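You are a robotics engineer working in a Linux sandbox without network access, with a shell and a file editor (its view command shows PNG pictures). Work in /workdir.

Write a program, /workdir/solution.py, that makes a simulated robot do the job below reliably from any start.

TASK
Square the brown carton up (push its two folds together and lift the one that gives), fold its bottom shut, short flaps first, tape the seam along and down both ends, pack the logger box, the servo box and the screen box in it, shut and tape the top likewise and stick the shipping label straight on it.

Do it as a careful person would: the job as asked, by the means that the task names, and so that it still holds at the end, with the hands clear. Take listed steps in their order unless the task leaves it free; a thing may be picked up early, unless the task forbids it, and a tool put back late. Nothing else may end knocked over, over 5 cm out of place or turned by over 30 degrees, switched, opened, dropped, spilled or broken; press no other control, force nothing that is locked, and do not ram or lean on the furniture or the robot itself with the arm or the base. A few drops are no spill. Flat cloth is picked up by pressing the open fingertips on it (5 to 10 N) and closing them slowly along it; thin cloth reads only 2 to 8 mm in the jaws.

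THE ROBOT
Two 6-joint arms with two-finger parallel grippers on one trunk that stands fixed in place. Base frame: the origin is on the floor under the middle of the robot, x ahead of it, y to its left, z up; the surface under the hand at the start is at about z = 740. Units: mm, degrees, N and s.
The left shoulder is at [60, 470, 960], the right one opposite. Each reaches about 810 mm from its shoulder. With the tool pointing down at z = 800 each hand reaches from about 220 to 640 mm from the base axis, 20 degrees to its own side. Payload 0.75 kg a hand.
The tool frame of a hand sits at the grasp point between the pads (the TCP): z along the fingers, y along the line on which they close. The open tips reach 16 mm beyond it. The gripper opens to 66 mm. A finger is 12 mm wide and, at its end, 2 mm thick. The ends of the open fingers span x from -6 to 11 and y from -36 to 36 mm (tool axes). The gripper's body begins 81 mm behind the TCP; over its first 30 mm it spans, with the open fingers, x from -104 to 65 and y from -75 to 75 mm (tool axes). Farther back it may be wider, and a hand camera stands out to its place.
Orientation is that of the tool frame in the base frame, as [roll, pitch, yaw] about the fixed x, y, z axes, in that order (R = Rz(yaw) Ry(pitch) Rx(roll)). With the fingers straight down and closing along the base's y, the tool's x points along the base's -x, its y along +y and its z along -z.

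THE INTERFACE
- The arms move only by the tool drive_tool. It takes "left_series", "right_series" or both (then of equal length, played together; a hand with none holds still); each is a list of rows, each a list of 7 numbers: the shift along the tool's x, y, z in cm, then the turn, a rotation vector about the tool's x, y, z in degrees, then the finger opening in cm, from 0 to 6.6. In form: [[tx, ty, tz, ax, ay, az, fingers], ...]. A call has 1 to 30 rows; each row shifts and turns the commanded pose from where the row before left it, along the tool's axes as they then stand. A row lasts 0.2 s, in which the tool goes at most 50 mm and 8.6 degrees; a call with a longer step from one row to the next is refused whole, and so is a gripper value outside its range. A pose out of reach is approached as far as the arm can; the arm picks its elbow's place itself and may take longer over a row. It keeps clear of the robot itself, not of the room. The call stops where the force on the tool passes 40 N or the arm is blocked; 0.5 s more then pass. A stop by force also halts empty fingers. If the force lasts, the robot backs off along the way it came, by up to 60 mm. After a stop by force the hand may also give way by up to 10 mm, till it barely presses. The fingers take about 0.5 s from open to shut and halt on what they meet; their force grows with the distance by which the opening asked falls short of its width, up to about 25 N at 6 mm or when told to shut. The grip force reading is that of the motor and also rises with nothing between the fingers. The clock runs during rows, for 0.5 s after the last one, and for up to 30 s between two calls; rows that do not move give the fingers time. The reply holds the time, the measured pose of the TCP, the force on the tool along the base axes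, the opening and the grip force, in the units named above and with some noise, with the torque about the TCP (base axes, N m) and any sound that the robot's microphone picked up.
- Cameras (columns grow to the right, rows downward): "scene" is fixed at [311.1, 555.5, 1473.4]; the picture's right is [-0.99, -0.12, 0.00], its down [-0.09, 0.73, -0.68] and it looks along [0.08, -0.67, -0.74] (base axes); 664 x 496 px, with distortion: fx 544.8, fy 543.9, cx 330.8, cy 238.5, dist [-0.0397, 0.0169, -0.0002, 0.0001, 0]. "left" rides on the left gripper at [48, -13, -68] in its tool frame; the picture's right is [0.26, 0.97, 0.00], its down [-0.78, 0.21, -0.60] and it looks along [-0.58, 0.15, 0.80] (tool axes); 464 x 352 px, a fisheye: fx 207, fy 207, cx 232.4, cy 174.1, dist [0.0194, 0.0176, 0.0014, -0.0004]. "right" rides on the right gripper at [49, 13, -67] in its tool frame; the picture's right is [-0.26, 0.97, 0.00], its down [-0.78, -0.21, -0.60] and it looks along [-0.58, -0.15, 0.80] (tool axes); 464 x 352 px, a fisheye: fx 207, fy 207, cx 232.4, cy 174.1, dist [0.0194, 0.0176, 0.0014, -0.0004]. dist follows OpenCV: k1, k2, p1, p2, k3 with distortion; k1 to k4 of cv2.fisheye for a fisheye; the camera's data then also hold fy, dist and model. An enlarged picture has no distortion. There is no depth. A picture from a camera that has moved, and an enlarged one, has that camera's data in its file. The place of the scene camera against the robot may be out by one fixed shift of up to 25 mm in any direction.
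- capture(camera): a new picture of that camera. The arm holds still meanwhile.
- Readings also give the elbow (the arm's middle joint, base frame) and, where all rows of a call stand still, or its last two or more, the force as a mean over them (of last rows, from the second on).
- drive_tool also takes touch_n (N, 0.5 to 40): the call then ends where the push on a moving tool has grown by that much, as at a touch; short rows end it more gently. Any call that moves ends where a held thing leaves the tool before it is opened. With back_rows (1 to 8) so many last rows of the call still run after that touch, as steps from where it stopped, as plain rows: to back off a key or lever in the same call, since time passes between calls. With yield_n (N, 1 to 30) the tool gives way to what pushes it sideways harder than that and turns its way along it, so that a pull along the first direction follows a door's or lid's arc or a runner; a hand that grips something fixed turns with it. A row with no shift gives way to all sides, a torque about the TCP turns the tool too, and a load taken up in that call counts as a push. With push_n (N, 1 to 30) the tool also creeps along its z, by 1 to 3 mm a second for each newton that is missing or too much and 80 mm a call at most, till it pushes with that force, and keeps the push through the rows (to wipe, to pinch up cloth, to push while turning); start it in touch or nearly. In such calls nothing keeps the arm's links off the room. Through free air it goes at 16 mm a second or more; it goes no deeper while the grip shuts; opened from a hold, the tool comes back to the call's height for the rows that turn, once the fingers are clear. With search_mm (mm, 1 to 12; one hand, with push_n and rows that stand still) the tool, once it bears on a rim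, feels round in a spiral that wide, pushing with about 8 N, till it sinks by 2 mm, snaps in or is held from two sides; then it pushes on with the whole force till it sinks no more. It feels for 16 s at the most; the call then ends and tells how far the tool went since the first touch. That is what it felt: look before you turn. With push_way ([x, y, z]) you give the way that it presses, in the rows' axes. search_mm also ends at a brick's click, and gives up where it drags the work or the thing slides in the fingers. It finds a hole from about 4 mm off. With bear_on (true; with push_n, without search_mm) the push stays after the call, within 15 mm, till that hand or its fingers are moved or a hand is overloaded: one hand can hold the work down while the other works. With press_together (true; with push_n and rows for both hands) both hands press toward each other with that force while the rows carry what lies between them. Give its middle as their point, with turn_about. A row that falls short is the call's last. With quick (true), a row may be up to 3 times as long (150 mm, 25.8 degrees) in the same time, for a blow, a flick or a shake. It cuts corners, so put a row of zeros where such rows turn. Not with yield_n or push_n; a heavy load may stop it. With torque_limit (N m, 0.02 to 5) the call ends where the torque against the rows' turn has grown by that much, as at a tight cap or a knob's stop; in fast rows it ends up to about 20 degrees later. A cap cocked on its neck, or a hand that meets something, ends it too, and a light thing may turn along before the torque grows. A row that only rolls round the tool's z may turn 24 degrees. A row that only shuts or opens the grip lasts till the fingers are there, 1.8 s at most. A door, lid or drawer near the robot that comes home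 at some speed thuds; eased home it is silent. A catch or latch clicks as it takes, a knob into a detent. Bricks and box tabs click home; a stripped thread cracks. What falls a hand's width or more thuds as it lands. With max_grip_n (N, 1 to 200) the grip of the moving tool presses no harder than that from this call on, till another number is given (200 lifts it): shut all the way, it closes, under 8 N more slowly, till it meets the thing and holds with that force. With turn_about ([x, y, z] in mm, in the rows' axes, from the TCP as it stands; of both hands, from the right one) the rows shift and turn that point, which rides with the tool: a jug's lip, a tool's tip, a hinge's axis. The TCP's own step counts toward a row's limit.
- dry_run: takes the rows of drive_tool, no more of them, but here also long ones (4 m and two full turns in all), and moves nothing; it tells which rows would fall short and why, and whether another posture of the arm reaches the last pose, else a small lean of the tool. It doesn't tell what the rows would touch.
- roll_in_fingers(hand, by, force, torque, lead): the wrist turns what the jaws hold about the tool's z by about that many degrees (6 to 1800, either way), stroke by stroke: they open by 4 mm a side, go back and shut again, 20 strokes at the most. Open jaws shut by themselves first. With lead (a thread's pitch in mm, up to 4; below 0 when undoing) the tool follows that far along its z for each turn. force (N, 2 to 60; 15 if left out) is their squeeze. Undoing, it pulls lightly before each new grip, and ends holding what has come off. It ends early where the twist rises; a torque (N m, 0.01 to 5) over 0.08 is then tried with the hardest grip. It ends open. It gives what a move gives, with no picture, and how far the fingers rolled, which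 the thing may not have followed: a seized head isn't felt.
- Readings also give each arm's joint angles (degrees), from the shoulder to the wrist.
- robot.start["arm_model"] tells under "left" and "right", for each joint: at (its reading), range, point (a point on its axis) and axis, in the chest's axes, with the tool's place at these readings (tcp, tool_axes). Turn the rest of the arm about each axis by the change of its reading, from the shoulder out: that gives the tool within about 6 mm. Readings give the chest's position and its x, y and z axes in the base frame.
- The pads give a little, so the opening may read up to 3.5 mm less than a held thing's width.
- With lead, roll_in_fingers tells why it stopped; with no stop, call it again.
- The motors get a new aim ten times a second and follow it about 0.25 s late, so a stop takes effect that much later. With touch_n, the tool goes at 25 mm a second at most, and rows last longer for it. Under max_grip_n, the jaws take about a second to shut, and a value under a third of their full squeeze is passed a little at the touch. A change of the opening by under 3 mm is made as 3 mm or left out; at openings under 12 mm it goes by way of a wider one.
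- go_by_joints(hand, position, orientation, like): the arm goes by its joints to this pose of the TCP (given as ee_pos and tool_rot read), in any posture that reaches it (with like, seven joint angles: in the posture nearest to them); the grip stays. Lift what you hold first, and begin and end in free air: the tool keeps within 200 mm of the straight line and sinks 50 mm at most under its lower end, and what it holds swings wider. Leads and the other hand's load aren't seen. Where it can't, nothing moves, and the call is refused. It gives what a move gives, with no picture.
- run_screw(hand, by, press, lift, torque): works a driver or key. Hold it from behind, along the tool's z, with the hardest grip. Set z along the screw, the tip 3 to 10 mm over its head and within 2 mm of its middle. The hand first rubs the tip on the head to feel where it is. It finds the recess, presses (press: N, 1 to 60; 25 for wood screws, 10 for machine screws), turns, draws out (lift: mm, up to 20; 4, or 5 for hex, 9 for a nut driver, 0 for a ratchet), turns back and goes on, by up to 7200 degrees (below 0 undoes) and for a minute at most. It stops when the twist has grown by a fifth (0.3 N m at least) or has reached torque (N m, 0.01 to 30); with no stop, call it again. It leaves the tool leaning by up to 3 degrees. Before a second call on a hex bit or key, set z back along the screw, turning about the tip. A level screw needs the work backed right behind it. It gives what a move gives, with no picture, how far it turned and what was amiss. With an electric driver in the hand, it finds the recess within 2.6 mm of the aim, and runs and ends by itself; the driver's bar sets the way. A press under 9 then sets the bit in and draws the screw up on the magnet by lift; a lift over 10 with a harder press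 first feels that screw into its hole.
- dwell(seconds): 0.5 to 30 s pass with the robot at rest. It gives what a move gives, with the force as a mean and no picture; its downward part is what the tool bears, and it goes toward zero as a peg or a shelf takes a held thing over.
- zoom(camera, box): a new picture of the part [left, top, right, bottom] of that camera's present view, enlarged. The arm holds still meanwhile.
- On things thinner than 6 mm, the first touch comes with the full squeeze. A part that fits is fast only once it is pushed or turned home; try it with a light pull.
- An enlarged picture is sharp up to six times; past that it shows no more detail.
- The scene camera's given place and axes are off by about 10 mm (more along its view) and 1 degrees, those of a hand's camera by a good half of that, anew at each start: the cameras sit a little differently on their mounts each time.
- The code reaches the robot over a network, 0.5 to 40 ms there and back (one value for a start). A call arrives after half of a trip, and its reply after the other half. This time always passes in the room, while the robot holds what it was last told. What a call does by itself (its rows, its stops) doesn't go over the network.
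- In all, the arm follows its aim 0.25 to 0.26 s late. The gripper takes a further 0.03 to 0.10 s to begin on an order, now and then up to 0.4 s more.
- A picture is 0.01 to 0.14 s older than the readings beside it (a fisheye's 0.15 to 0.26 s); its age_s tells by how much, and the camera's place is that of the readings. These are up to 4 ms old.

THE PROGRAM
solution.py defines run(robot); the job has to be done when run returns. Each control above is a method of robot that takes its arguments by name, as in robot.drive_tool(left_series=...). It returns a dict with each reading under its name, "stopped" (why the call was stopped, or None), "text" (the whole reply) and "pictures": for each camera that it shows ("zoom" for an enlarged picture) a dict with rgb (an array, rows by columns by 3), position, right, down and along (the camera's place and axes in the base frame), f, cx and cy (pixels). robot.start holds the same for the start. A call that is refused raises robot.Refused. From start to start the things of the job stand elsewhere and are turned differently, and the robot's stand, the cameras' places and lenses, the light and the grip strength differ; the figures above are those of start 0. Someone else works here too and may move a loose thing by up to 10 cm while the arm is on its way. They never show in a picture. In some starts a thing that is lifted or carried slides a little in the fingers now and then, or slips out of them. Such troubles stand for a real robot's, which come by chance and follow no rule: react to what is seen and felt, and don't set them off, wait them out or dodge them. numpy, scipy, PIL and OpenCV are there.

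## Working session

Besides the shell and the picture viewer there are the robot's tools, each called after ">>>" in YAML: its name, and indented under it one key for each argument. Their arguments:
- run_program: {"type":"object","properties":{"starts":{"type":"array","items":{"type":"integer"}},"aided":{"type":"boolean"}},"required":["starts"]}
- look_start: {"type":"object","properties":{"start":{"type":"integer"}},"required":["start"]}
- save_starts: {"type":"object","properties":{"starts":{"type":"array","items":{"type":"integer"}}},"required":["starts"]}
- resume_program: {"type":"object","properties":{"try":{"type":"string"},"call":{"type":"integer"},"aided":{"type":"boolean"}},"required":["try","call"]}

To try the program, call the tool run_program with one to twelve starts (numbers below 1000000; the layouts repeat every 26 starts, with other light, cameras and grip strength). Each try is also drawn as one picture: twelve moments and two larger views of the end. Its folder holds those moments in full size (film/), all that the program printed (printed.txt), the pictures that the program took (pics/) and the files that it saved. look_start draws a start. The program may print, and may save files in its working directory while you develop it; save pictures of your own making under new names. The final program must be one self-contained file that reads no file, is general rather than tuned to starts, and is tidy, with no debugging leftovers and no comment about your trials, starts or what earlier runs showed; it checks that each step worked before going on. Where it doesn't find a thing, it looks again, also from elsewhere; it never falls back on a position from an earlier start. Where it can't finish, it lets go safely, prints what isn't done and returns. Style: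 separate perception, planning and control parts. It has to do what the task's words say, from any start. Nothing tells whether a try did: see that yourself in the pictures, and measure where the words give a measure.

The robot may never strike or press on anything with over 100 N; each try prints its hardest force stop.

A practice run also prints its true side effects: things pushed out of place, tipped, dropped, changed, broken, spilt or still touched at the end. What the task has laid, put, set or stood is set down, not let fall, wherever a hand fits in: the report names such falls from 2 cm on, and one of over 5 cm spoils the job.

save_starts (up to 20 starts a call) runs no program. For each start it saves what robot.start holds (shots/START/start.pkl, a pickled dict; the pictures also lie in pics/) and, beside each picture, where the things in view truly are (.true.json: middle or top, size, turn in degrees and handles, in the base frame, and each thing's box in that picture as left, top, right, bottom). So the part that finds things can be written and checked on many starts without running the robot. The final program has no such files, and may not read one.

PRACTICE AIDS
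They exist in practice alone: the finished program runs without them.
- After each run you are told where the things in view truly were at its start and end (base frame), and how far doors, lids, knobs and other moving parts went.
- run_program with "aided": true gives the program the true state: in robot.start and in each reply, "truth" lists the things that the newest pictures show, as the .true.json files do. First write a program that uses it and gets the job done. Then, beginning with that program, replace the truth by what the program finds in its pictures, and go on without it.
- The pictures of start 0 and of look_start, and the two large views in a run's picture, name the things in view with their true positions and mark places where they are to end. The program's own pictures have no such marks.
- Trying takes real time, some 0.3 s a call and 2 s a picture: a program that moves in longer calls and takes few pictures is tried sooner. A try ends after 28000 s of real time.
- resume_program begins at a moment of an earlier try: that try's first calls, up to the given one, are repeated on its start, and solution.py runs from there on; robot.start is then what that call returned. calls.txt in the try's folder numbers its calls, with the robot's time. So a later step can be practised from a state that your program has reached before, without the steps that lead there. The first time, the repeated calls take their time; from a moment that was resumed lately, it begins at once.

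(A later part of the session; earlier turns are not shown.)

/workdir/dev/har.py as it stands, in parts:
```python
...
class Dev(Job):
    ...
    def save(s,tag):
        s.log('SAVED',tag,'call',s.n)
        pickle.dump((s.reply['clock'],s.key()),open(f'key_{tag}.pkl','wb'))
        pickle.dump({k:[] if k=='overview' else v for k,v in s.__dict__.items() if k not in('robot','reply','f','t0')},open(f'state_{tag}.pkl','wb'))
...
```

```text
truly, at the start (base frame, mm): brown carton middle [372.0, -62.0, 742.0], turned -97.0 degrees; logger box middle [290.0, 148.0, 760.0], turned 3.0 degrees; brown carton inside top [333.0, -57.0, 818.0], turned -97.0 degrees; servo box middle [522.0, 178.0, 757.0], turned 8.0 degrees; screen box middle [393.0, 137.0, 755.0], turned -15.0 degrees; shipping label middle [625.0, -237.0, 815.0], turned -110.0 degrees; brown carton left bottom flap middle [297.0, -17.0, 748.0], turned to 0.0 degrees (shut 90.0, open 0.0); brown carton left wall middle [376.0, -27.0, 748.0], turned to 2.0 degrees (shut 90.0, open 0.0); brown carton back wall middle [353.0, -211.0, 751.0], turned to 178.0 degrees (shut 90.0, open 0.0); brown carton front bottom flap middle [289.0, -51.0, 742.0], turned to 0.0 degrees (shut 90.0, open 0.0); brown carton back bottom flap middle [270.0, -200.0, 751.0], turned to 0.0 degrees (shut 90.0, open 0.0); brown carton left top flap middle [456.0, -37.0, 748.0], turned to 0.0 degrees (shut 90.0, open 0.0); brown carton front top flap middle [455.0, -73.0, 742.0], turned to 0.0 degrees (shut 90.0, open 0.0); brown carton back top flap middle [436.0, -221.0, 751.0], turned to 0.0 degrees (shut 90.0, open 0.0); label feeder middle [650.0, -246.0, 777.0], turned -110.0 degrees
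truly, at the end (base frame, mm): brown carton middle [397.0, 39.0, 787.0], turned -13.0 degrees; shipping label middle [372.0, -68.0, 835.0], turned -103.0 degrees; brown carton back wall middle [368.0, -112.0, 787.0], turned to 92.2 degrees (shut 90.0, open 0.0); red tape gun middle [555.0, -464.0, 769.0], turned 6.0 degrees; brown carton back top flap middle [377.0, -74.0, 833.0], turned to 90.2 degrees (shut 90.0, open 0.0); yellow cloth middle [627.0, 392.0, 763.0], its own corners [[720.0, 402.0, 741.0], [681.0, 339.0, 741.0], [572.0, 351.0, 741.0], [597.0, 488.0, 750.0]], 22% lying open; brown carton right top flap middle [454.0, -54.0, 829.0], turned to 89.9 degrees (shut 90.0, open 0.0); brown carton left top flap middle [311.0, -19.0, 829.0], turned to 89.9 degrees (shut 90.0, open 0.0); brown carton left wall middle [273.0, -12.0, 787.0], turned to 87.8 degrees (shut 90.0, open 0.0); brown carton front top flap middle [388.0, 2.0, 833.0], turned to 90.2 degrees (shut 90.0, open 0.0); brown carton right wall middle [491.0, -61.0, 787.0], turned to 87.8 degrees (shut 90.0, open 0.0); label feeder middle [650.0, -246.0, 777.0], turned -110.0 degrees
truly, parts that move: brown carton left bottom flap turns from 90 (shut) to 0 (open) degrees: 0 at the start, 0 to 99.8 on the way, 89.7 at the end; brown carton left wall turns from 90 (shut) to 0 (open) degrees: 2 at the start, 2 to 135 on the way, 87.8 at the end; brown carton back wall turns from 90 (shut) to 0 (open) degrees: 178 at the start, 45 to 178 on the way, 92.2 at the end; brown carton front bottom flap turns from 90 (shut) to 0 (open) degrees: 0 at the start, 0 to 90.3 on the way, 90 at the end; brown carton back bottom flap turns from 90 (shut) to 0 (open) degrees: 0 at the start, -1.6 to 90.3 on the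 way, 90 at the end; brown carton left top flap turns from 90 (shut) to 0 (open) degrees: 0 at the start, -0.7 to 96.5 on the way, 89.9 at the end; brown carton front top flap turns from 90 (shut) to 0 (open) degrees: 0 at the start, -2.8 to 90.3 on the way, 90.2 at the end; brown carton back top flap turns from 90 (shut) to 0 (open) degrees: 0 at the start, -1.9 to 90.3 on the way, 90.2 at the end
The carton is packed, taped and labelled.

start 3007: the program ran to its end; ended at 1306 s after 871 calls; force stops 0; side effects: none; picture: runs/135_start3007/film.png
truly, at the start (base frame, mm): brown carton middle [381.0, -7.0, 742.0], turned -92.0 degrees; logger box middle [356.0, 210.0, 760.0], turned 100.0 degrees; brown carton inside top [342.0, -6.0, 818.0], turned -92.0 degrees; servo box middle [581.0, 150.0, 757.0], turned -161.0 degrees; screen box middle [608.0, -150.0, 755.0], turned 102.0 degrees; shipping label middle [630.0, -280.0, 815.0], turned -90.0 degrees; brown carton left bottom flap middle [303.0, 31.0, 748.0], turned to 0.0 degrees (shut 90.0, open 0.0); brown carton left wall middle [383.0, 28.0, 748.0], turned to 2.0 degrees (shut 90.0, open 0.0); brown carton front bottom flap middle [297.0, -4.0, 742.0], turned to 0.0 degrees (shut 90.0, open 0.0); brown carton left top flap middle [463.0, 24.0, 748.0], turned to 0.0 degrees (shut 90.0, open 0.0); brown carton back bottom flap middle [291.0, -154.0, 751.0], turned to 0.0 degrees (shut 90.0, open 0.0); brown carton back wall middle [375.0, -157.0, 751.0], turned to 178.0 degrees (shut 90.0, open 0.0); brown carton front top flap middle [465.0, -11.0, 742.0], turned to 0.0 degrees (shut 90.0, open 0.0); brown carton back top flap middle [458.0, -161.0, 751.0], turned to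 0.0 degrees (shut 90.0, open 0.0); red tape gun middle [449.0, -446.0, 769.0], turned 10.0 degrees
truly, at the end (base frame, mm): brown carton middle [397.0, 40.0, 787.0], turned -14.0 degrees; shipping label middle [370.0, -68.0, 835.0], turned -105.0 degrees; red tape gun middle [464.0, -446.0, 769.0], turned 10.0 degrees; brown carton back wall middle [365.0, -111.0, 787.0], turned to 92.6 degrees (shut 90.0, open 0.0); brown carton back top flap middle [375.0, -74.0, 833.0], turned to 90.1 degrees (shut 90.0, open 0.0); brown carton right top flap middle [452.0, -55.0, 829.0], turned to 89.8 degrees (shut 90.0, open 0.0); yellow cloth middle [627.0, 393.0, 763.0], its own corners [[720.0, 402.0, 741.0], [681.0, 339.0, 741.0], [572.0, 351.0, 741.0], [597.0, 488.0, 750.0]], 22% lying open; brown carton left top flap middle [310.0, -16.0, 829.0], turned to 89.8 degrees (shut 90.0, open 0.0); brown carton right wall middle [489.0, -63.0, 787.0], turned to 87.4 degrees (shut 90.0, open 0.0); label feeder middle [656.0, -280.0, 777.0], turned -90.0 degrees; brown carton front top flap middle [387.0, 3.0, 833.0], turned to 90.2 degrees (shut 90.0, open 0.0); brown carton left wall middle [273.0, -8.0, 787.0], turned to 87.4 degrees (shut 90.0, open 0.0)
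truly, parts that move: brown carton left bottom flap turns from 90 (shut) to 0 (open) degrees: 0 at the start, 0 to 94.9 on the way, 89.7 at the end; brown carton left wall turns from 90 (shut) to 0 (open) degrees: 2 at the start, 2 to 135 on the way, 87.4 at the end; brown carton front bottom flap turns from 90 (shut) to 0 (open) degrees: 0 at the start, 0 to 90.3 on the way, 90 at the end; brown carton left top flap turns from 90 (shut) to 0 (open) degrees: 0 at the start, 0 to 95.5 on the way, 89.8 at the end; brown carton back bottom flap turns from 90 (shut) to 0 (open) degrees: 0 at the start, -1.7 to 90.3 on the way, 90 at the end; brown carton back wall turns from 90 (shut) to 0 (open) degrees: 178 at the start, 45 to 178 on the way, 92.6 at the end; brown carton front top flap turns from 90 (shut) to 0 (open) degrees: 0 at the start, -4.5 to 90.3 on the way, 90.2 at the end; brown carton back top flap turns from 90 (shut) to 0 (open) degrees: 0 at the start, -3 to 90.3 on the way, 90.1 at the end
The carton is packed, taped and labelled.

start 3008: the program ran to its end; ended at 1357 s after 891 calls; force stops 0; side effects: none; picture: runs/135_start3008/film.png
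truly, at the start (base frame, mm): brown carton middle [341.0, -55.0, 742.0], turned -80.0 degrees; logger box middle [324.0, 138.0, 760.0], turned 53.0 degrees; brown carton inside top [302.0, -62.0, 818.0], turned -80.0 degrees; servo box middle [438.0, 222.0, 757.0], turned 0.0 degrees; screen box middle [614.0, -155.0, 755.0], turned 171.0 degrees; shipping label middle [580.0, -280.0, 815.0], turned -90.0 degrees; brown carton back wall middle [368.0, -202.0, 751.0], turned to 178.0 degrees (shut 90.0, open 0.0); brown carton left wall middle [335.0, -20.0, 748.0], turned to 2.0 degrees (shut 90.0, open 0.0); brown carton back bottom flap middle [286.0, -218.0, 751.0], turned to 0.0 degrees (shut 90.0, open 0.0); brown carton left top flap middle [413.0, -6.0, 748.0], turned to 0.0 degrees (shut 90.0, open 0.0); brown carton back top flap middle [451.0, -187.0, 751.0], turned to 0.0 degrees (shut 90.0, open 0.0); brown carton left bottom flap middle [256.0, -35.0, 748.0], turned to 0.0 degrees (shut 90.0, open 0.0); brown carton front top flap middle [424.0, -40.0, 742.0], turned to 0.0 degrees (shut 90.0, open 0.0); brown carton front bottom flap middle [259.0, -70.0, 742.0], turned to 0.0 degrees (shut 90.0, open 0.0); red tape gun middle [408.0, -457.0, 769.0], turned 3.0 degrees; label feeder middle [606.0, -280.0, 777.0], turned -90.0 degrees
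truly, at the end (base frame, mm): brown carton middle [404.0, 42.0, 787.0], turned -13.0 degrees; shipping label middle [378.0, -67.0, 835.0], turned -103.0 degrees; red tape gun middle [409.0, -450.0, 769.0], turned 8.0 degrees; brown carton back wall middle [372.0, -109.0, 787.0], turned to 90.7 degrees (shut 90.0, open 0.0); brown carton back top flap middle [380.0, -71.0, 833.0], turned to 90.1 degrees (shut 90.0, open 0.0); yellow cloth middle [577.0, 393.0, 763.0], its own corners [[670.0, 402.0, 741.0], [631.0, 339.0, 741.0], [522.0, 351.0, 741.0], [547.0, 488.0, 750.0]], 22% lying open; label feeder middle [606.0, -280.0, 777.0], turned -90.0 degrees; brown carton right top flap middle [460.0, -50.0, 829.0], turned to 89.8 degrees (shut 90.0, open 0.0); brown carton left top flap middle [316.0, -17.0, 829.0], turned to 89.8 degrees (shut 90.0, open 0.0); brown carton back bottom flap middle [380.0, -71.0, 742.0], turned to 90.0 degrees (shut 90.0, open 0.0); brown carton right wall middle [497.0, -58.0, 787.0], turned to 89.3 degrees (shut 90.0, open 0.0); brown carton front top flap middle [396.0, 4.0, 833.0], turned to 90.1 degrees (shut 90.0, open 0.0); brown carton left wall middle [279.0, -9.0, 787.0], turned to 89.3 degrees (shut 90.0, open 0.0)
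truly, parts that move: brown carton back wall turns from 90 (shut) to 0 (open) degrees: 178 at the start, 45 to 178 on the way, 90.7 at the end; brown carton left wall turns from 90 (shut) to 0 (open) degrees: 2 at the start, 2 to 135 on the way, 89.3 at the end; brown carton back bottom flap turns from 90 (shut) to 0 (open) degrees: 0 at the start, -3 to 90.3 on the way, 90 at the end; brown carton left top flap turns from 90 (shut) to 0 (open) degrees: 0 at the start, 0 to 97.7 on the way, 89.8 at the end; brown carton back top flap turns from 90 (shut) to 0 (open) degrees: 0 at the start, -1.9 to 90.3 on the way, 90.1 at the end; brown carton left bottom flap turns from 90 (shut) to 0 (open) degrees: 0 at the start, 0 to 96.1 on the way, 89.7 at the end; brown carton front top flap turns from 90 (shut) to 0 (open) degrees: 0 at the start, -3.3 to 90.3 on the way, 90.1 at the end; brown carton front bottom flap turns from 90 (shut) to 0 (open) degrees: 0 at the start, 0 to 90.3 on the way, 90 at the end
The carton is packed, taped and labelled.

start 3009: the program ran to its end; ended at 1294 s after 873 calls; force stops 1, the hardest at 41 N; side effects: none; picture: runs/135_start3009/film.png
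truly, at the start (base frame, mm): brown carton middle [415.0, -155.0, 742.0], turned -90.0 degrees; logger box middle [391.0, 125.0, 760.0], turned 121.0 degrees; brown carton inside top [375.0, -155.0, 818.0], turned -90.0 degrees; servo box middle [565.0, 136.0, 757.0], turned -87.0 degrees; screen box middle [508.0, 47.0, 755.0], turned -75.0 degrees; shipping label middle [630.0, -380.0, 815.0], turned -90.0 degrees; brown carton back bottom flap middle [331.0, -305.0, 751.0], turned to 0.0 degrees (shut 90.0, open 0.0); brown carton back wall middle [415.0, -305.0, 751.0], turned to 178.0 degrees (shut 90.0, open 0.0); brown carton front bottom flap middle [331.0, -155.0, 742.0], turned to 0.0 degrees (shut 90.0, open 0.0); brown carton left bottom flap middle [335.0, -120.0, 748.0], turned to 0.0 degrees (shut 90.0, open 0.0); brown carton left wall middle [415.0, -120.0, 748.0], turned to 2.0 degrees (shut 90.0, open 0.0); brown carton back top flap middle [499.0, -305.0, 751.0], turned to 0.0 degrees (shut 90.0, open 0.0); brown carton front top flap middle [499.0, -155.0, 742.0], turned to 0.0 degrees (shut 90.0, open 0.0); brown carton left top flap middle [495.0, -120.0, 748.0], turned to 0.0 degrees (shut 90.0, open 0.0); red tape gun middle [449.0, -546.0, 769.0], turned 10.0 degrees; label feeder middle [656.0, -380.0, 777.0], turned -90.0 degrees
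truly, at the end (base frame, mm): brown carton middle [397.0, 42.0, 787.0], turned -13.0 degrees; shipping label middle [374.0, -66.0, 835.0], turned -104.0 degrees; red tape gun middle [463.0, -546.0, 769.0], turned 10.0 degrees; brown carton back wall middle [369.0, -109.0, 787.0], turned to 92.6 degrees (shut 90.0, open 0.0); brown carton back top flap middle [378.0, -72.0, 833.0], turned to 90.1 degrees (shut 90.0, open 0.0); brown carton right top flap middle [455.0, -51.0, 829.0], turned to 89.8 degrees (shut 90.0, open 0.0); brown carton left top flap middle [312.0, -16.0, 829.0], turned to 89.8 degrees (shut 90.0, open 0.0); label feeder middle [656.0, -380.0, 777.0], turned -90.0 degrees; brown carton back bottom flap middle [378.0, -72.0, 742.0], turned to 90.0 degrees (shut 90.0, open 0.0); brown carton left wall middle [274.0, -9.0, 787.0], turned to 87.4 degrees (shut 90.0, open 0.0); brown carton right wall middle [492.0, -58.0, 787.0], turned to 87.4 degrees (shut 90.0, open 0.0); brown carton front top flap middle [389.0, 5.0, 833.0], turned to 90.2 degrees (shut 90.0, open 0.0)
truly, parts that move: brown carton back bottom flap turns from 90 (shut) to 0 (open) degrees: 0 at the start, -2.3 to 90.3 on the way, 90 at the end; brown carton back wall turns from 90 (shut) to 0 (open) degrees: 178 at the start, 45 to 178 on the way, 92.6 at the end; brown carton front bottom flap turns from 90 (shut) to 0 (open) degrees: 0 at the start, 0 to 90.3 on the way, 90 at the end; brown carton left bottom flap turns from 90 (shut) to 0 (open) degrees: 0 at the start, 0 to 94.7 on the way, 89.7 at the end; brown carton left wall turns from 90 (shut) to 0 (open) degrees: 2 at the start, 2 to 135 on the way, 87.4 at the end; brown carton back top flap turns from 90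 (shut) to 0 (open) degrees: 0 at the start, -2.1 to 90.3 on the way, 90.1 at the end; brown carton front top flap turns from 90 (shut) to 0 (open) degrees: 0 at the start, -1.6 to 90.3 on the way, 90.2 at the end; brown carton left top flap turns from 90 (shut) to 0 (open) degrees: 0 at the start, 0 to 95.6 on the way, 89.8 at the end
The carton is packed, taped and labelled.

start 3010: the program ran to its end; ended at 1328 s after 882 calls; force stops 0; side effects: none; picture: runs/135_start3010/film.png
truly, at the start (base frame, mm): brown carton middle [283.0, -27.0, 742.0], turned -87.0 degrees; logger box middle [581.0, -31.0, 760.0], turned -145.0 degrees; brown carton inside top [243.0, -29.0, 818.0], turned -87.0 degrees; servo box middle [449.0, 152.0, 757.0], turned -84.0 degrees; screen box middle [583.0, 135.0, 755.0], turned 21.0 degrees; shipping label middle [564.0, -253.0, 815.0], turned -79.0 degrees; brown carton back top flap middle [373.0, -173.0, 751.0], turned to 0.0 degrees (shut 90.0, open 0.0); label feeder middle [589.0, -248.0, 777.0], turned -79.0 degrees; brown carton back wall middle [289.0, -177.0, 751.0], turned to 178.0 degrees (shut 90.0, open 0.0); brown carton front top flap middle [367.0, -23.0, 742.0], turned to 0.0 degrees (shut 90.0, open 0.0); brown carton back bottom flap middle [206.0, -181.0, 751.0], turned to 0.0 degrees (shut 90.0, open 0.0); brown carton left wall middle [281.0, 8.0, 748.0], turned to 2.0 degrees (shut 90.0, open 0.0); brown carton left top flap middle [361.0, 11.0, 748.0], turned to 0.0 degrees (shut 90.0, open 0.0); red tape gun middle [523.0, -464.0, 769.0], turned 19.0 degrees; brown carton left bottom flap middle [201.0, 4.0, 748.0], turned to 0.0 degrees (shut 90.0, open 0.0); brown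 carton front bottom flap middle [199.0, -31.0, 742.0], turned to 0.0 degrees (shut 90.0, open 0.0)
truly, at the end (base frame, mm): brown carton middle [397.0, 41.0, 787.0], turned -12.0 degrees; shipping label middle [375.0, -68.0, 835.0], turned -103.0 degrees; red tape gun middle [527.0, -466.0, 769.0], turned 19.0 degrees; brown carton back wall middle [369.0, -110.0, 787.0], turned to 92.0 degrees (shut 90.0, open 0.0); brown carton back top flap middle [378.0, -73.0, 833.0], turned to 90.1 degrees (shut 90.0, open 0.0); yellow cloth middle [577.0, 342.0, 763.0], its own corners [[670.0, 352.0, 741.0], [631.0, 289.0, 741.0], [522.0, 301.0, 741.0], [547.0, 438.0, 750.0]], 22% lying open; label feeder middle [589.0, -248.0, 777.0], turned -79.0 degrees; brown carton right top flap middle [455.0, -51.0, 829.0], turned to 89.8 degrees (shut 90.0, open 0.0); brown carton left top flap middle [312.0, -17.0, 829.0], turned to 89.8 degrees (shut 90.0, open 0.0); brown carton back bottom flap middle [378.0, -73.0, 742.0], turned to 90.0 degrees (shut 90.0, open 0.0); brown carton left wall middle [274.0, -11.0, 787.0], turned to 88.0 degrees (shut 90.0, open 0.0); brown carton right wall middle [493.0, -58.0, 787.0], turned to 88.0 degrees (shut 90.0, open 0.0); brown carton front top flap middle [389.0, 4.0, 833.0], turned to 90.2 degrees (shut 90.0, open 0.0)
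truly, parts that move: brown carton back top flap turns from 90 (shut) to 0 (open) degrees: 0 at the start, -1.8 to 90.3 on the way, 90.1 at the end; brown carton back wall turns from 90 (shut) to 0 (open) degrees: 178 at the start, 45 to 178 on the way, 92 at the end; brown carton front top flap turns from 90 (shut) to 0 (open) degrees: 0 at the start, -2.9 to 90.3 on the way, 90.2 at the end; brown carton back bottom flap turns from 90 (shut) to 0 (open) degrees: 0 at the start, -2 to 90.3 on the way, 90 at the end; brown carton left wall turns from 90 (shut) to 0 (open) degrees: 2 at the start, 2 to 135 on the way, 88 at the end; brown carton left top flap turns from 90 (shut) to 0 (open) degrees: 0 at the start, 0 to 95.2 on the way, 89.8 at the end; brown carton left bottom flap turns from 90 (shut) to 0 (open) degrees: 0 at the start, 0 to 99 on the way, 89.7 at the end; brown carton front bottom flap turns from 90 (shut) to 0 (open) degrees: 0 at the start, 0 to 90.3 on the way, 90 at the end
The carton is packed, taped and labelled.

start 3011: the program ran to its end; ended at 1316 s after 899 calls; force stops 0; side effects: none; picture: runs/135_start3011/film.png
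truly, at the start (base frame, mm): brown carton middle [294.0, 29.0, 742.0], turned -103.0 degrees; logger box middle [526.0, 27.0, 760.0], turned 50.0 degrees; brown carton inside top [256.0, 38.0, 818.0], turned -103.0 degrees; servo box middle [462.0, -126.0, 757.0], turned 115.0 degrees; screen box middle [450.0, 213.0, 755.0], turned -43.0 degrees; shipping label middle [488.0, -264.0, 815.0], turned -96.0 degrees; brown carton back top flap middle [341.0, -136.0, 751.0], turned to 0.0 degrees (shut 90.0, open 0.0); brown carton back wall middle [259.0, -117.0, 751.0], turned to 178.0 degrees (shut 90.0, open 0.0); brown carton left top flap middle [380.0, 45.0, 748.0], turned to 0.0 degrees (shut 90.0, open 0.0); brown carton left wall middle [302.0, 63.0, 748.0], turned to 2.0 degrees (shut 90.0, open 0.0); brown carton front top flap middle [376.0, 10.0, 742.0], turned to 0.0 degrees (shut 90.0, open 0.0); brown carton back bottom flap middle [178.0, -97.0, 751.0], turned to 0.0 degrees (shut 90.0, open 0.0); brown carton left bottom flap middle [225.0, 82.0, 748.0], turned to 0.0 degrees (shut 90.0, open 0.0); brown carton front bottom flap middle [213.0, 49.0, 742.0], turned to 0.0 degrees (shut 90.0, open 0.0); label feeder middle [514.0, -267.0, 777.0], turned -96.0 degrees; yellow cloth middle [527.0, 392.0, 763.0], its own corners [[620.0, 402.0, 741.0], [581.0, 339.0, 741.0], [472.0, 351.0, 741.0], [497.0, 488.0, 750.0]], 22% lying open
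truly, at the end (base frame, mm): brown carton middle [401.0, 47.0, 787.0], turned -11.0 degrees; shipping label middle [381.0, -61.0, 835.0], turned -101.0 degrees; red tape gun middle [471.0, -455.0, 769.0], turned -18.0 degrees; label feeder middle [514.0, -267.0, 777.0], turned -96.0 degrees; yellow cloth middle [527.0, 392.0, 763.0], its own corners [[620.0, 402.0, 741.0], [581.0, 339.0, 741.0], [472.0, 350.0, 741.0], [497.0, 488.0, 750.0]], 22% lying open; brown carton back wall middle [378.0, -105.0, 787.0], turned to 92.6 degrees (shut 90.0, open 0.0); brown carton back top flap middle [385.0, -67.0, 833.0], turned to 90.1 degrees (shut 90.0, open 0.0); brown carton left top flap middle [317.0, -13.0, 829.0], turned to 89.8 degrees (shut 90.0, open 0.0); brown carton right top flap middle [461.0, -45.0, 829.0], turned to 89.8 degrees (shut 90.0, open 0.0); brown carton left wall middle [280.0, -7.0, 787.0], turned to 87.4 degrees (shut 90.0, open 0.0)
truly, parts that move: brown carton back top flap turns from 90 (shut) to 0 (open) degrees: 0 at the start, -1.9 to 90.3 on the way, 90.1 at the end; brown carton back wall turns from 90 (shut) to 0 (open) degrees: 178 at the start, 45 to 178 on the way, 92.6 at the end; brown carton left top flap turns from 90 (shut) to 0 (open) degrees: 0 at the start, 0 to 97 on the way, 89.8 at the end; brown carton left wall turns from 90 (shut) to 0 (open) degrees: 2 at the start, 2 to 135 on the way, 87.4 at the end; brown carton front top flap turns from 90 (shut) to 0 (open) degrees: 0 at the start, -1.9 to 90.3 on the way, 90.1 at the end; brown carton back bottom flap turns from 90 (shut) to 0 (open) degrees: 0 at the start, -1.6 to 90.3 on the way, 90 at the end; brown carton left bottom flap turns from 90 (shut) to 0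 (open) degrees: 0 at the start, 0 to 98.2 on the way, 89.7 at the end; brown carton front bottom flap turns from 90 (shut) to 0 (open) degrees: 0 at the start, 0 to 90.3 on the way, 90 at the end
The carton is packed, taped and labelled.
```

```bash
cd /workdir && cp solution.py good_135.py && ls runs/135_start3000 runs/135_start3000/film && ls runs/135_start3000/pics | wc -l && ls runs/135_start3000/pics | tail -12
```

```text
runs/135_start3000:
calls.txt
film
film.png
pics
printed.txt
solution.py

runs/135_start3000/film:
00_0s.png
01_47s.png
02_95s.png
03_155s.png
04_243s.png
05_338s.png
06_519s.png
07_674s.png
08_831s.png
09_1024s.png
10_1198s.png
11_1416s.png
230
915_left.json
915_left.png
918_left.json
918_left.png
921_right.json
921_right.png
925_right.json
925_right.png
949_left.json
949_left.png
999_left.json
999_left.png
```

View /workdir/runs/135_start3000/film.png

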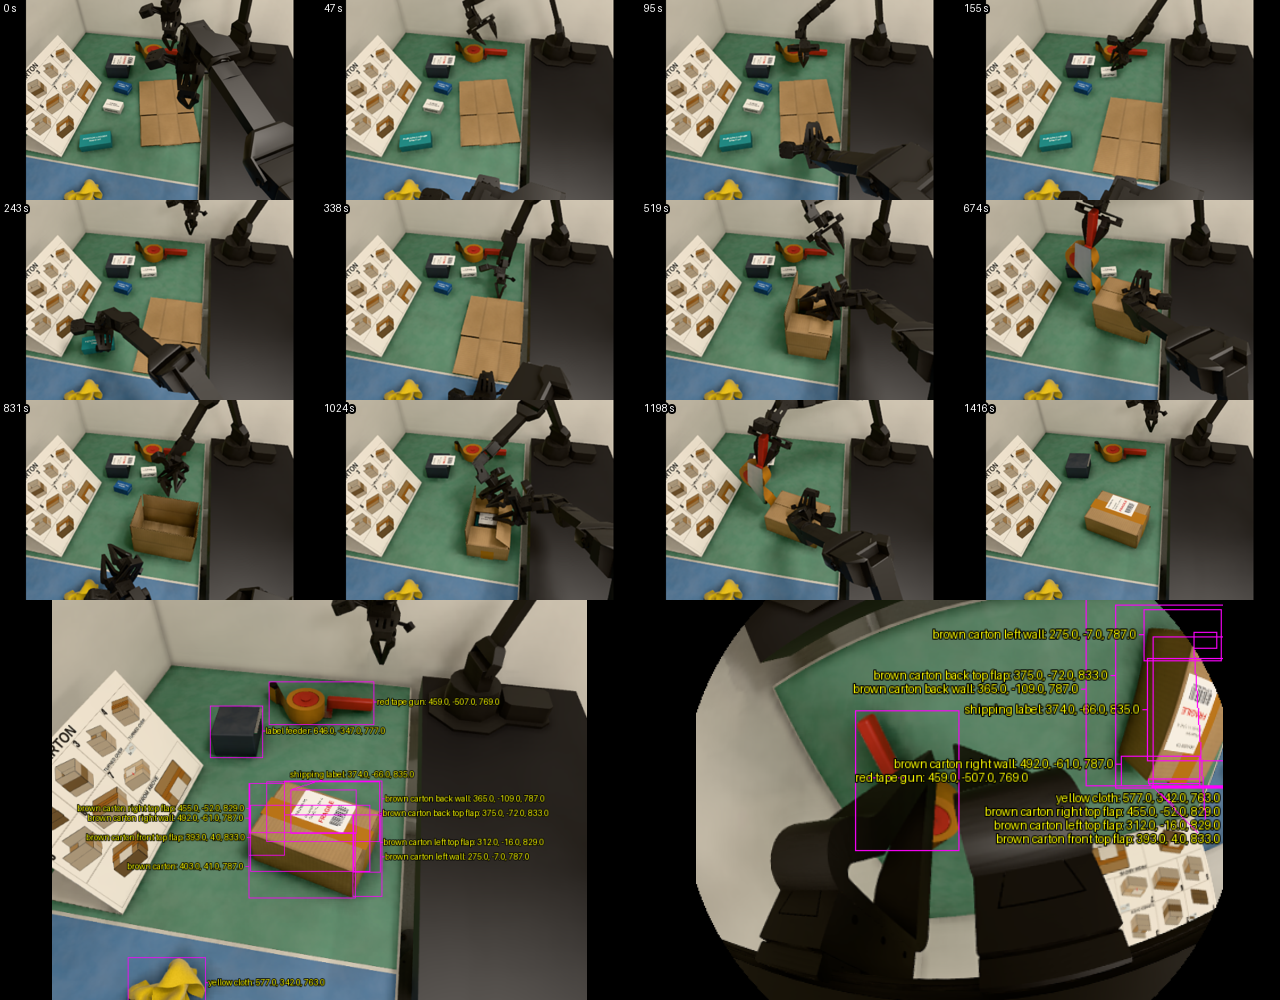

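```bash
cd /workdir && cat > tmp/ends.py <<'E'
import glob,sys
from PIL import Image,ImageDraw
ds=sorted(glob.glob(f'runs/{sys.argv[1]}_start*'))
W,H=400,300
M=Image.new('RGB',(W*4,H*((len(ds)+3)//4)))
for i,d in enumerate(ds):
    f=sorted(glob.glob(d+'/film/11_*'))[0]
    im=Image.open(f).convert('RGB'); w,h=im.size
    c=im.crop((int(w*.2),int(h*.15),int(w*.8),int(h*.85))).resize((W,H),Image.LANCZOS)
    ImageDraw.Draw(c).text((4,4),d[-4:],fill='yellow')
    M.paste(c,(W*(i%4),H*(i//4)))
print(im.size); M.save('tmp/m.png')
E
python tmp/ends.py 135; ls runs/135_start3000/pics | grep png | tr '\n' ' '
```

```text
(640, 400)
000_left.png 000_right.png 000_scene.png 006_left.png 012_left.png 017_left.png 022_left.png 027_left.png 031_left.png 035_left.png 038_left.png 042_left.png 047_right.png 050_right.png 055_right.png 060_right.png 063_right.png 067_right.png 070_right.png 074_right.png 077_right.png 087_left.png 089_right.png 105_left.png 108_right.png 114_right.png 137_right.png 143_left.png 153_left.png 156_left.png 166_left.png 169_left.png 178_left.png 181_left.png 189_left.png 194_left.png 217_left.png 221_left.png 225_left.png 228_left.png 232_right.png 235_right.png 238_right.png 243_left.png 246_left.png 249_left.png 253_right.png 256_right.png 260_right.png 267_left.png 269_right.png 313_left.png 316_right.png 337_left.png 341_right.png 345_left.png 347_right.png 408_left.png 411_right.png 416_right.png 434_left.png 437_right.png 445_left.png 447_right.png 479_right.png 484_right.png 499_right.png 505_right.png 516_right.png 528_right.png 532_right.png 555_right.png 560_right.png 563_left.png 566_left.png 569_left.png 572_right.png 592_left.png 596_right.png 616_left.png 620_right.png 625_right.png 636_left.png 639_right.png 644_left.png 661_left.png 666_right.png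 683_right.png 688_right.png 704_right.png 711_left.png 713_right.png 758_left.png 761_right.png 766_right.png 783_left.png 786_right.png 793_left.png 795_right.png 829_right.png 833_right.png 843_right.png 849_right.png 861_right.png 874_right.png 878_right.png 905_right.png 909_right.png 912_left.png 915_left.png 918_left.png 921_right.png 925_right.png 949_left.png 999_left.png 
```

View /workdir/tmp/m.png

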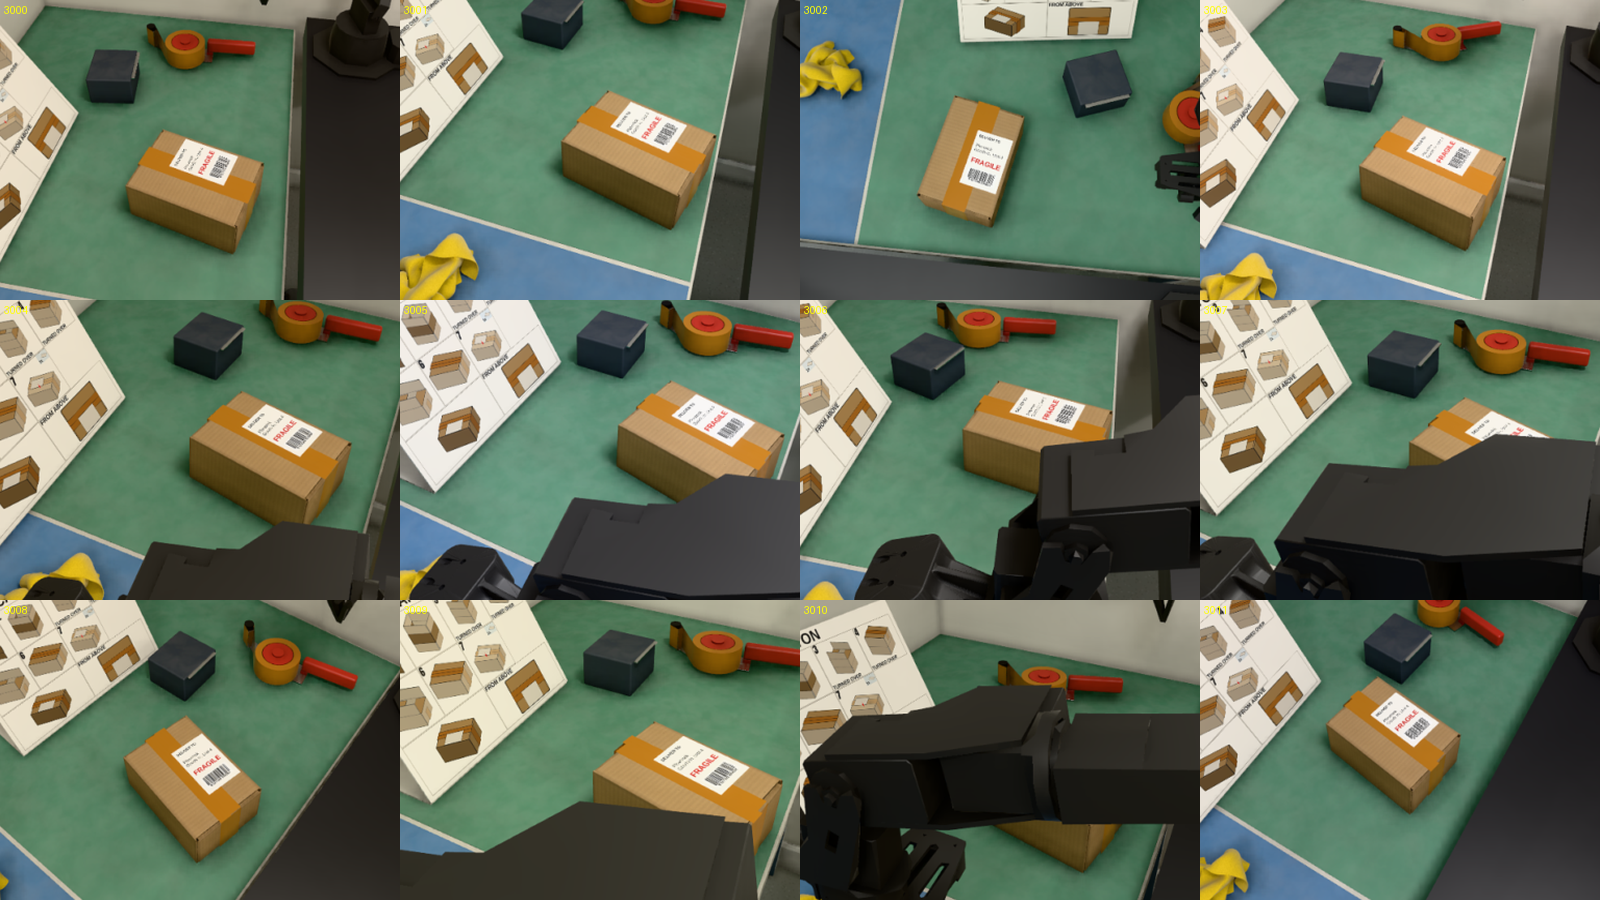

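```bash
cd /workdir && grep -n "def seal" -A75 solution.py | head -170
```

```text
1876:    def seal(self):
1877-        """Shut the long flaps, tape them, and see that the tape runs all along the seam and down both ends."""
1878-        if self.scene['carton'].state[6] > 75 and self.tape_holds():
1879-            return
1880-        self.carry(bench(self.opening().p[2]))
1881-        self.shut_long_flaps()
1882-        self.take_gun()
1883-        self.tape(50 if self.opening().p[2] > 870 else 42)
1884-        self.return_gun()
1885-        if not self.tape_holds():
1886-            raise Failed('the tape does not stick all along')
1887-
1888-    def shut_long_flaps(self):
1889-        """Fold both long flaps down and leave the left hand on them."""
1890-        upright = axes(-Z, x=-Y)
1891-        pin = lambda angle, off=0: finger(flap_point(-1, angle, 55, -50, off), across(40), -2)
1892-        hook = lambda angle, off=0: finger(flap_point(1, angle, 59, 80, off), upright, 18 * upright[0, 1])
1893-        top = self.approach({'left': [pin(45, 20) + Z * 100, pin(45), pin(90), weight(-45, -50)], 'right': [hook(0, 10) + Z * 100, hook(0), hook(45), hook(90)]},
1894-                            {'left': 0, 'right': 36})
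1895-        near, far = self.scene['carton'].state[[4, 6]]
1896-        self.move({'left': top @ pin(min(near, 45), 14), 'right': top @ hook(0, 10) + Z * 30})
1897-        self.trim(*SIDES)
1898-        self.follow({'left': [top @ pin(angle) for angle in range(45, 91, 15)]}, speed=40)
1899-        self.move({'left': None}, push={'left': (-8 * Z, TIP)}, wait=1, relax=False)
1900-        self.move({'right': top @ hook(0, 10)}, speed=60)
1901-        self.follow({'right': [top @ hook(angle) for angle in range(0, 91, 10)]}, speed=50)
1902-        self.move({'right': None}, push={'right': (-8 * Z, TIP)}, wait=1, relax=False)
1903-        self.ease('left')
1904-        self.move({'left': top @ pin(90, 30)}, speed=60)
1905-        self.move({'left': top @ weight(-120, -50, 25)}, grip={'left': 66}, speed=100)
1906-        self.weigh_down(top, -50)
1907-        self.ease('right')
1908-        self.move({'right': [self['right'].goal + Z * 40, self['right'].goal + Z * 130 + top.R[:, 0] * 90]}, speed=80)
1909-        self.scene['carton'].state[4:] = 90
1910-        self.scene.track('carton', self.look_from('right', top.p, 20, 300, 55), doubt=.3)
1911-
1912-    def weigh_down(self, top, a):
1913-        self.move({'left': top @ weight(-45, a, 15)}, speed=100)
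1914-        self.trim('left')
1915-        self.move({'left': top @ weight(-45, a)}, speed=30, relax=False)
1916-        self.move({'left': None}, push={'left': (-20 * Z, RAIL)}, wait=1, relax=False)
1917-
1918-    def holds_gun(self):
1919-        return self.gun and 15 < self['right'].gap < 40
1920-
1921-    def gun_place(self):
1922-        return stand(self.scene['tape gun'].state, TABLE + 29)
1923-
1924-    def take_gun(self):
1925-        arm = self['right']
1926-        for _ in range(3):
1927-            tilt, skew = plan_gun(self.gun_place(), [*ROOM, *self.scene.blocks('tape gun')])
1928-            self.enter('right', [self.gun_place() @ gun_grasp(tilt, skew) + Z * z for z in (110, 0)], 44, bends=[90])
1929-            if self.still_there('tape gun', 'right', doubt=.3):
1930-                break
1931-            self.locate('tape gun', ['right'])
1932-        else:
1933-            raise Failed('the tape gun does not lie where it can be taken')
1934-        self.gun_home = self.gun_home or self.gun_place()
1935-        self.gun_grasp, grasp = gun_grasp(tilt, skew), self.gun_place() @ gun_grasp(tilt, skew)
1936-        self.move({'right': grasp + Z * 45})
1937-        self.trim('right')
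1938-        self.move({'right': grasp}, speed=50)
1939-        self.trim('right')
1940-        self.fingers(8, most=14, right=0)
1941-        if not 18 < arm.gap < 28:
1942-            raise Failed('the fingers miss the tape gun')
1943-        self.gun, self.swing = gun_grasp(54).inv(), 54 - tilt
1944-        arm.load = (.33, self.gun.at(25, -5, 0))
1945-        self.move({'right': [self.hanging(self.gun_place(), self.swing) + Z * z for z in (0, 15)]}, speed=40)
1946-        self.fingers(3, most=200, right=0)
1947-        self.move({'right': grasp + Z * 200}, speed=100)
1948-        self.see_gun()
1949-
1950-    def hanging(self, place, angle):
1951-        """The hand over the gun's place when the gun, with its nose on the table, has swung by that angle."""
```

```bash
cd /workdir && cat > tmp/seq.py <<'E'
import glob,sys,os
from PIL import Image,ImageDraw
d=f'runs/{sys.argv[1]}'; a,b=int(sys.argv[2]),int(sys.argv[3])
fs=[f for f in sorted(glob.glob(d+'/pics/*.png')) if a<=int(os.path.basename(f).split('_')[0])<=b]
W,H,n=232,176,7
M=Image.new('RGB',(W*n,H*((len(fs)+n-1)//n)))
for i,f in enumerate(fs):
    c=Image.open(f).convert('RGB').resize((W,H),Image.LANCZOS)
    ImageDraw.Draw(c).text((4,4),os.path.basename(f)[:-4],fill='yellow')
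    M.paste(c,(W*(i%n),H*(i//n)))
M.save('tmp/m.png')
E
python tmp/seq.py 135_start3000 440 999
```

```text
(no output)
```

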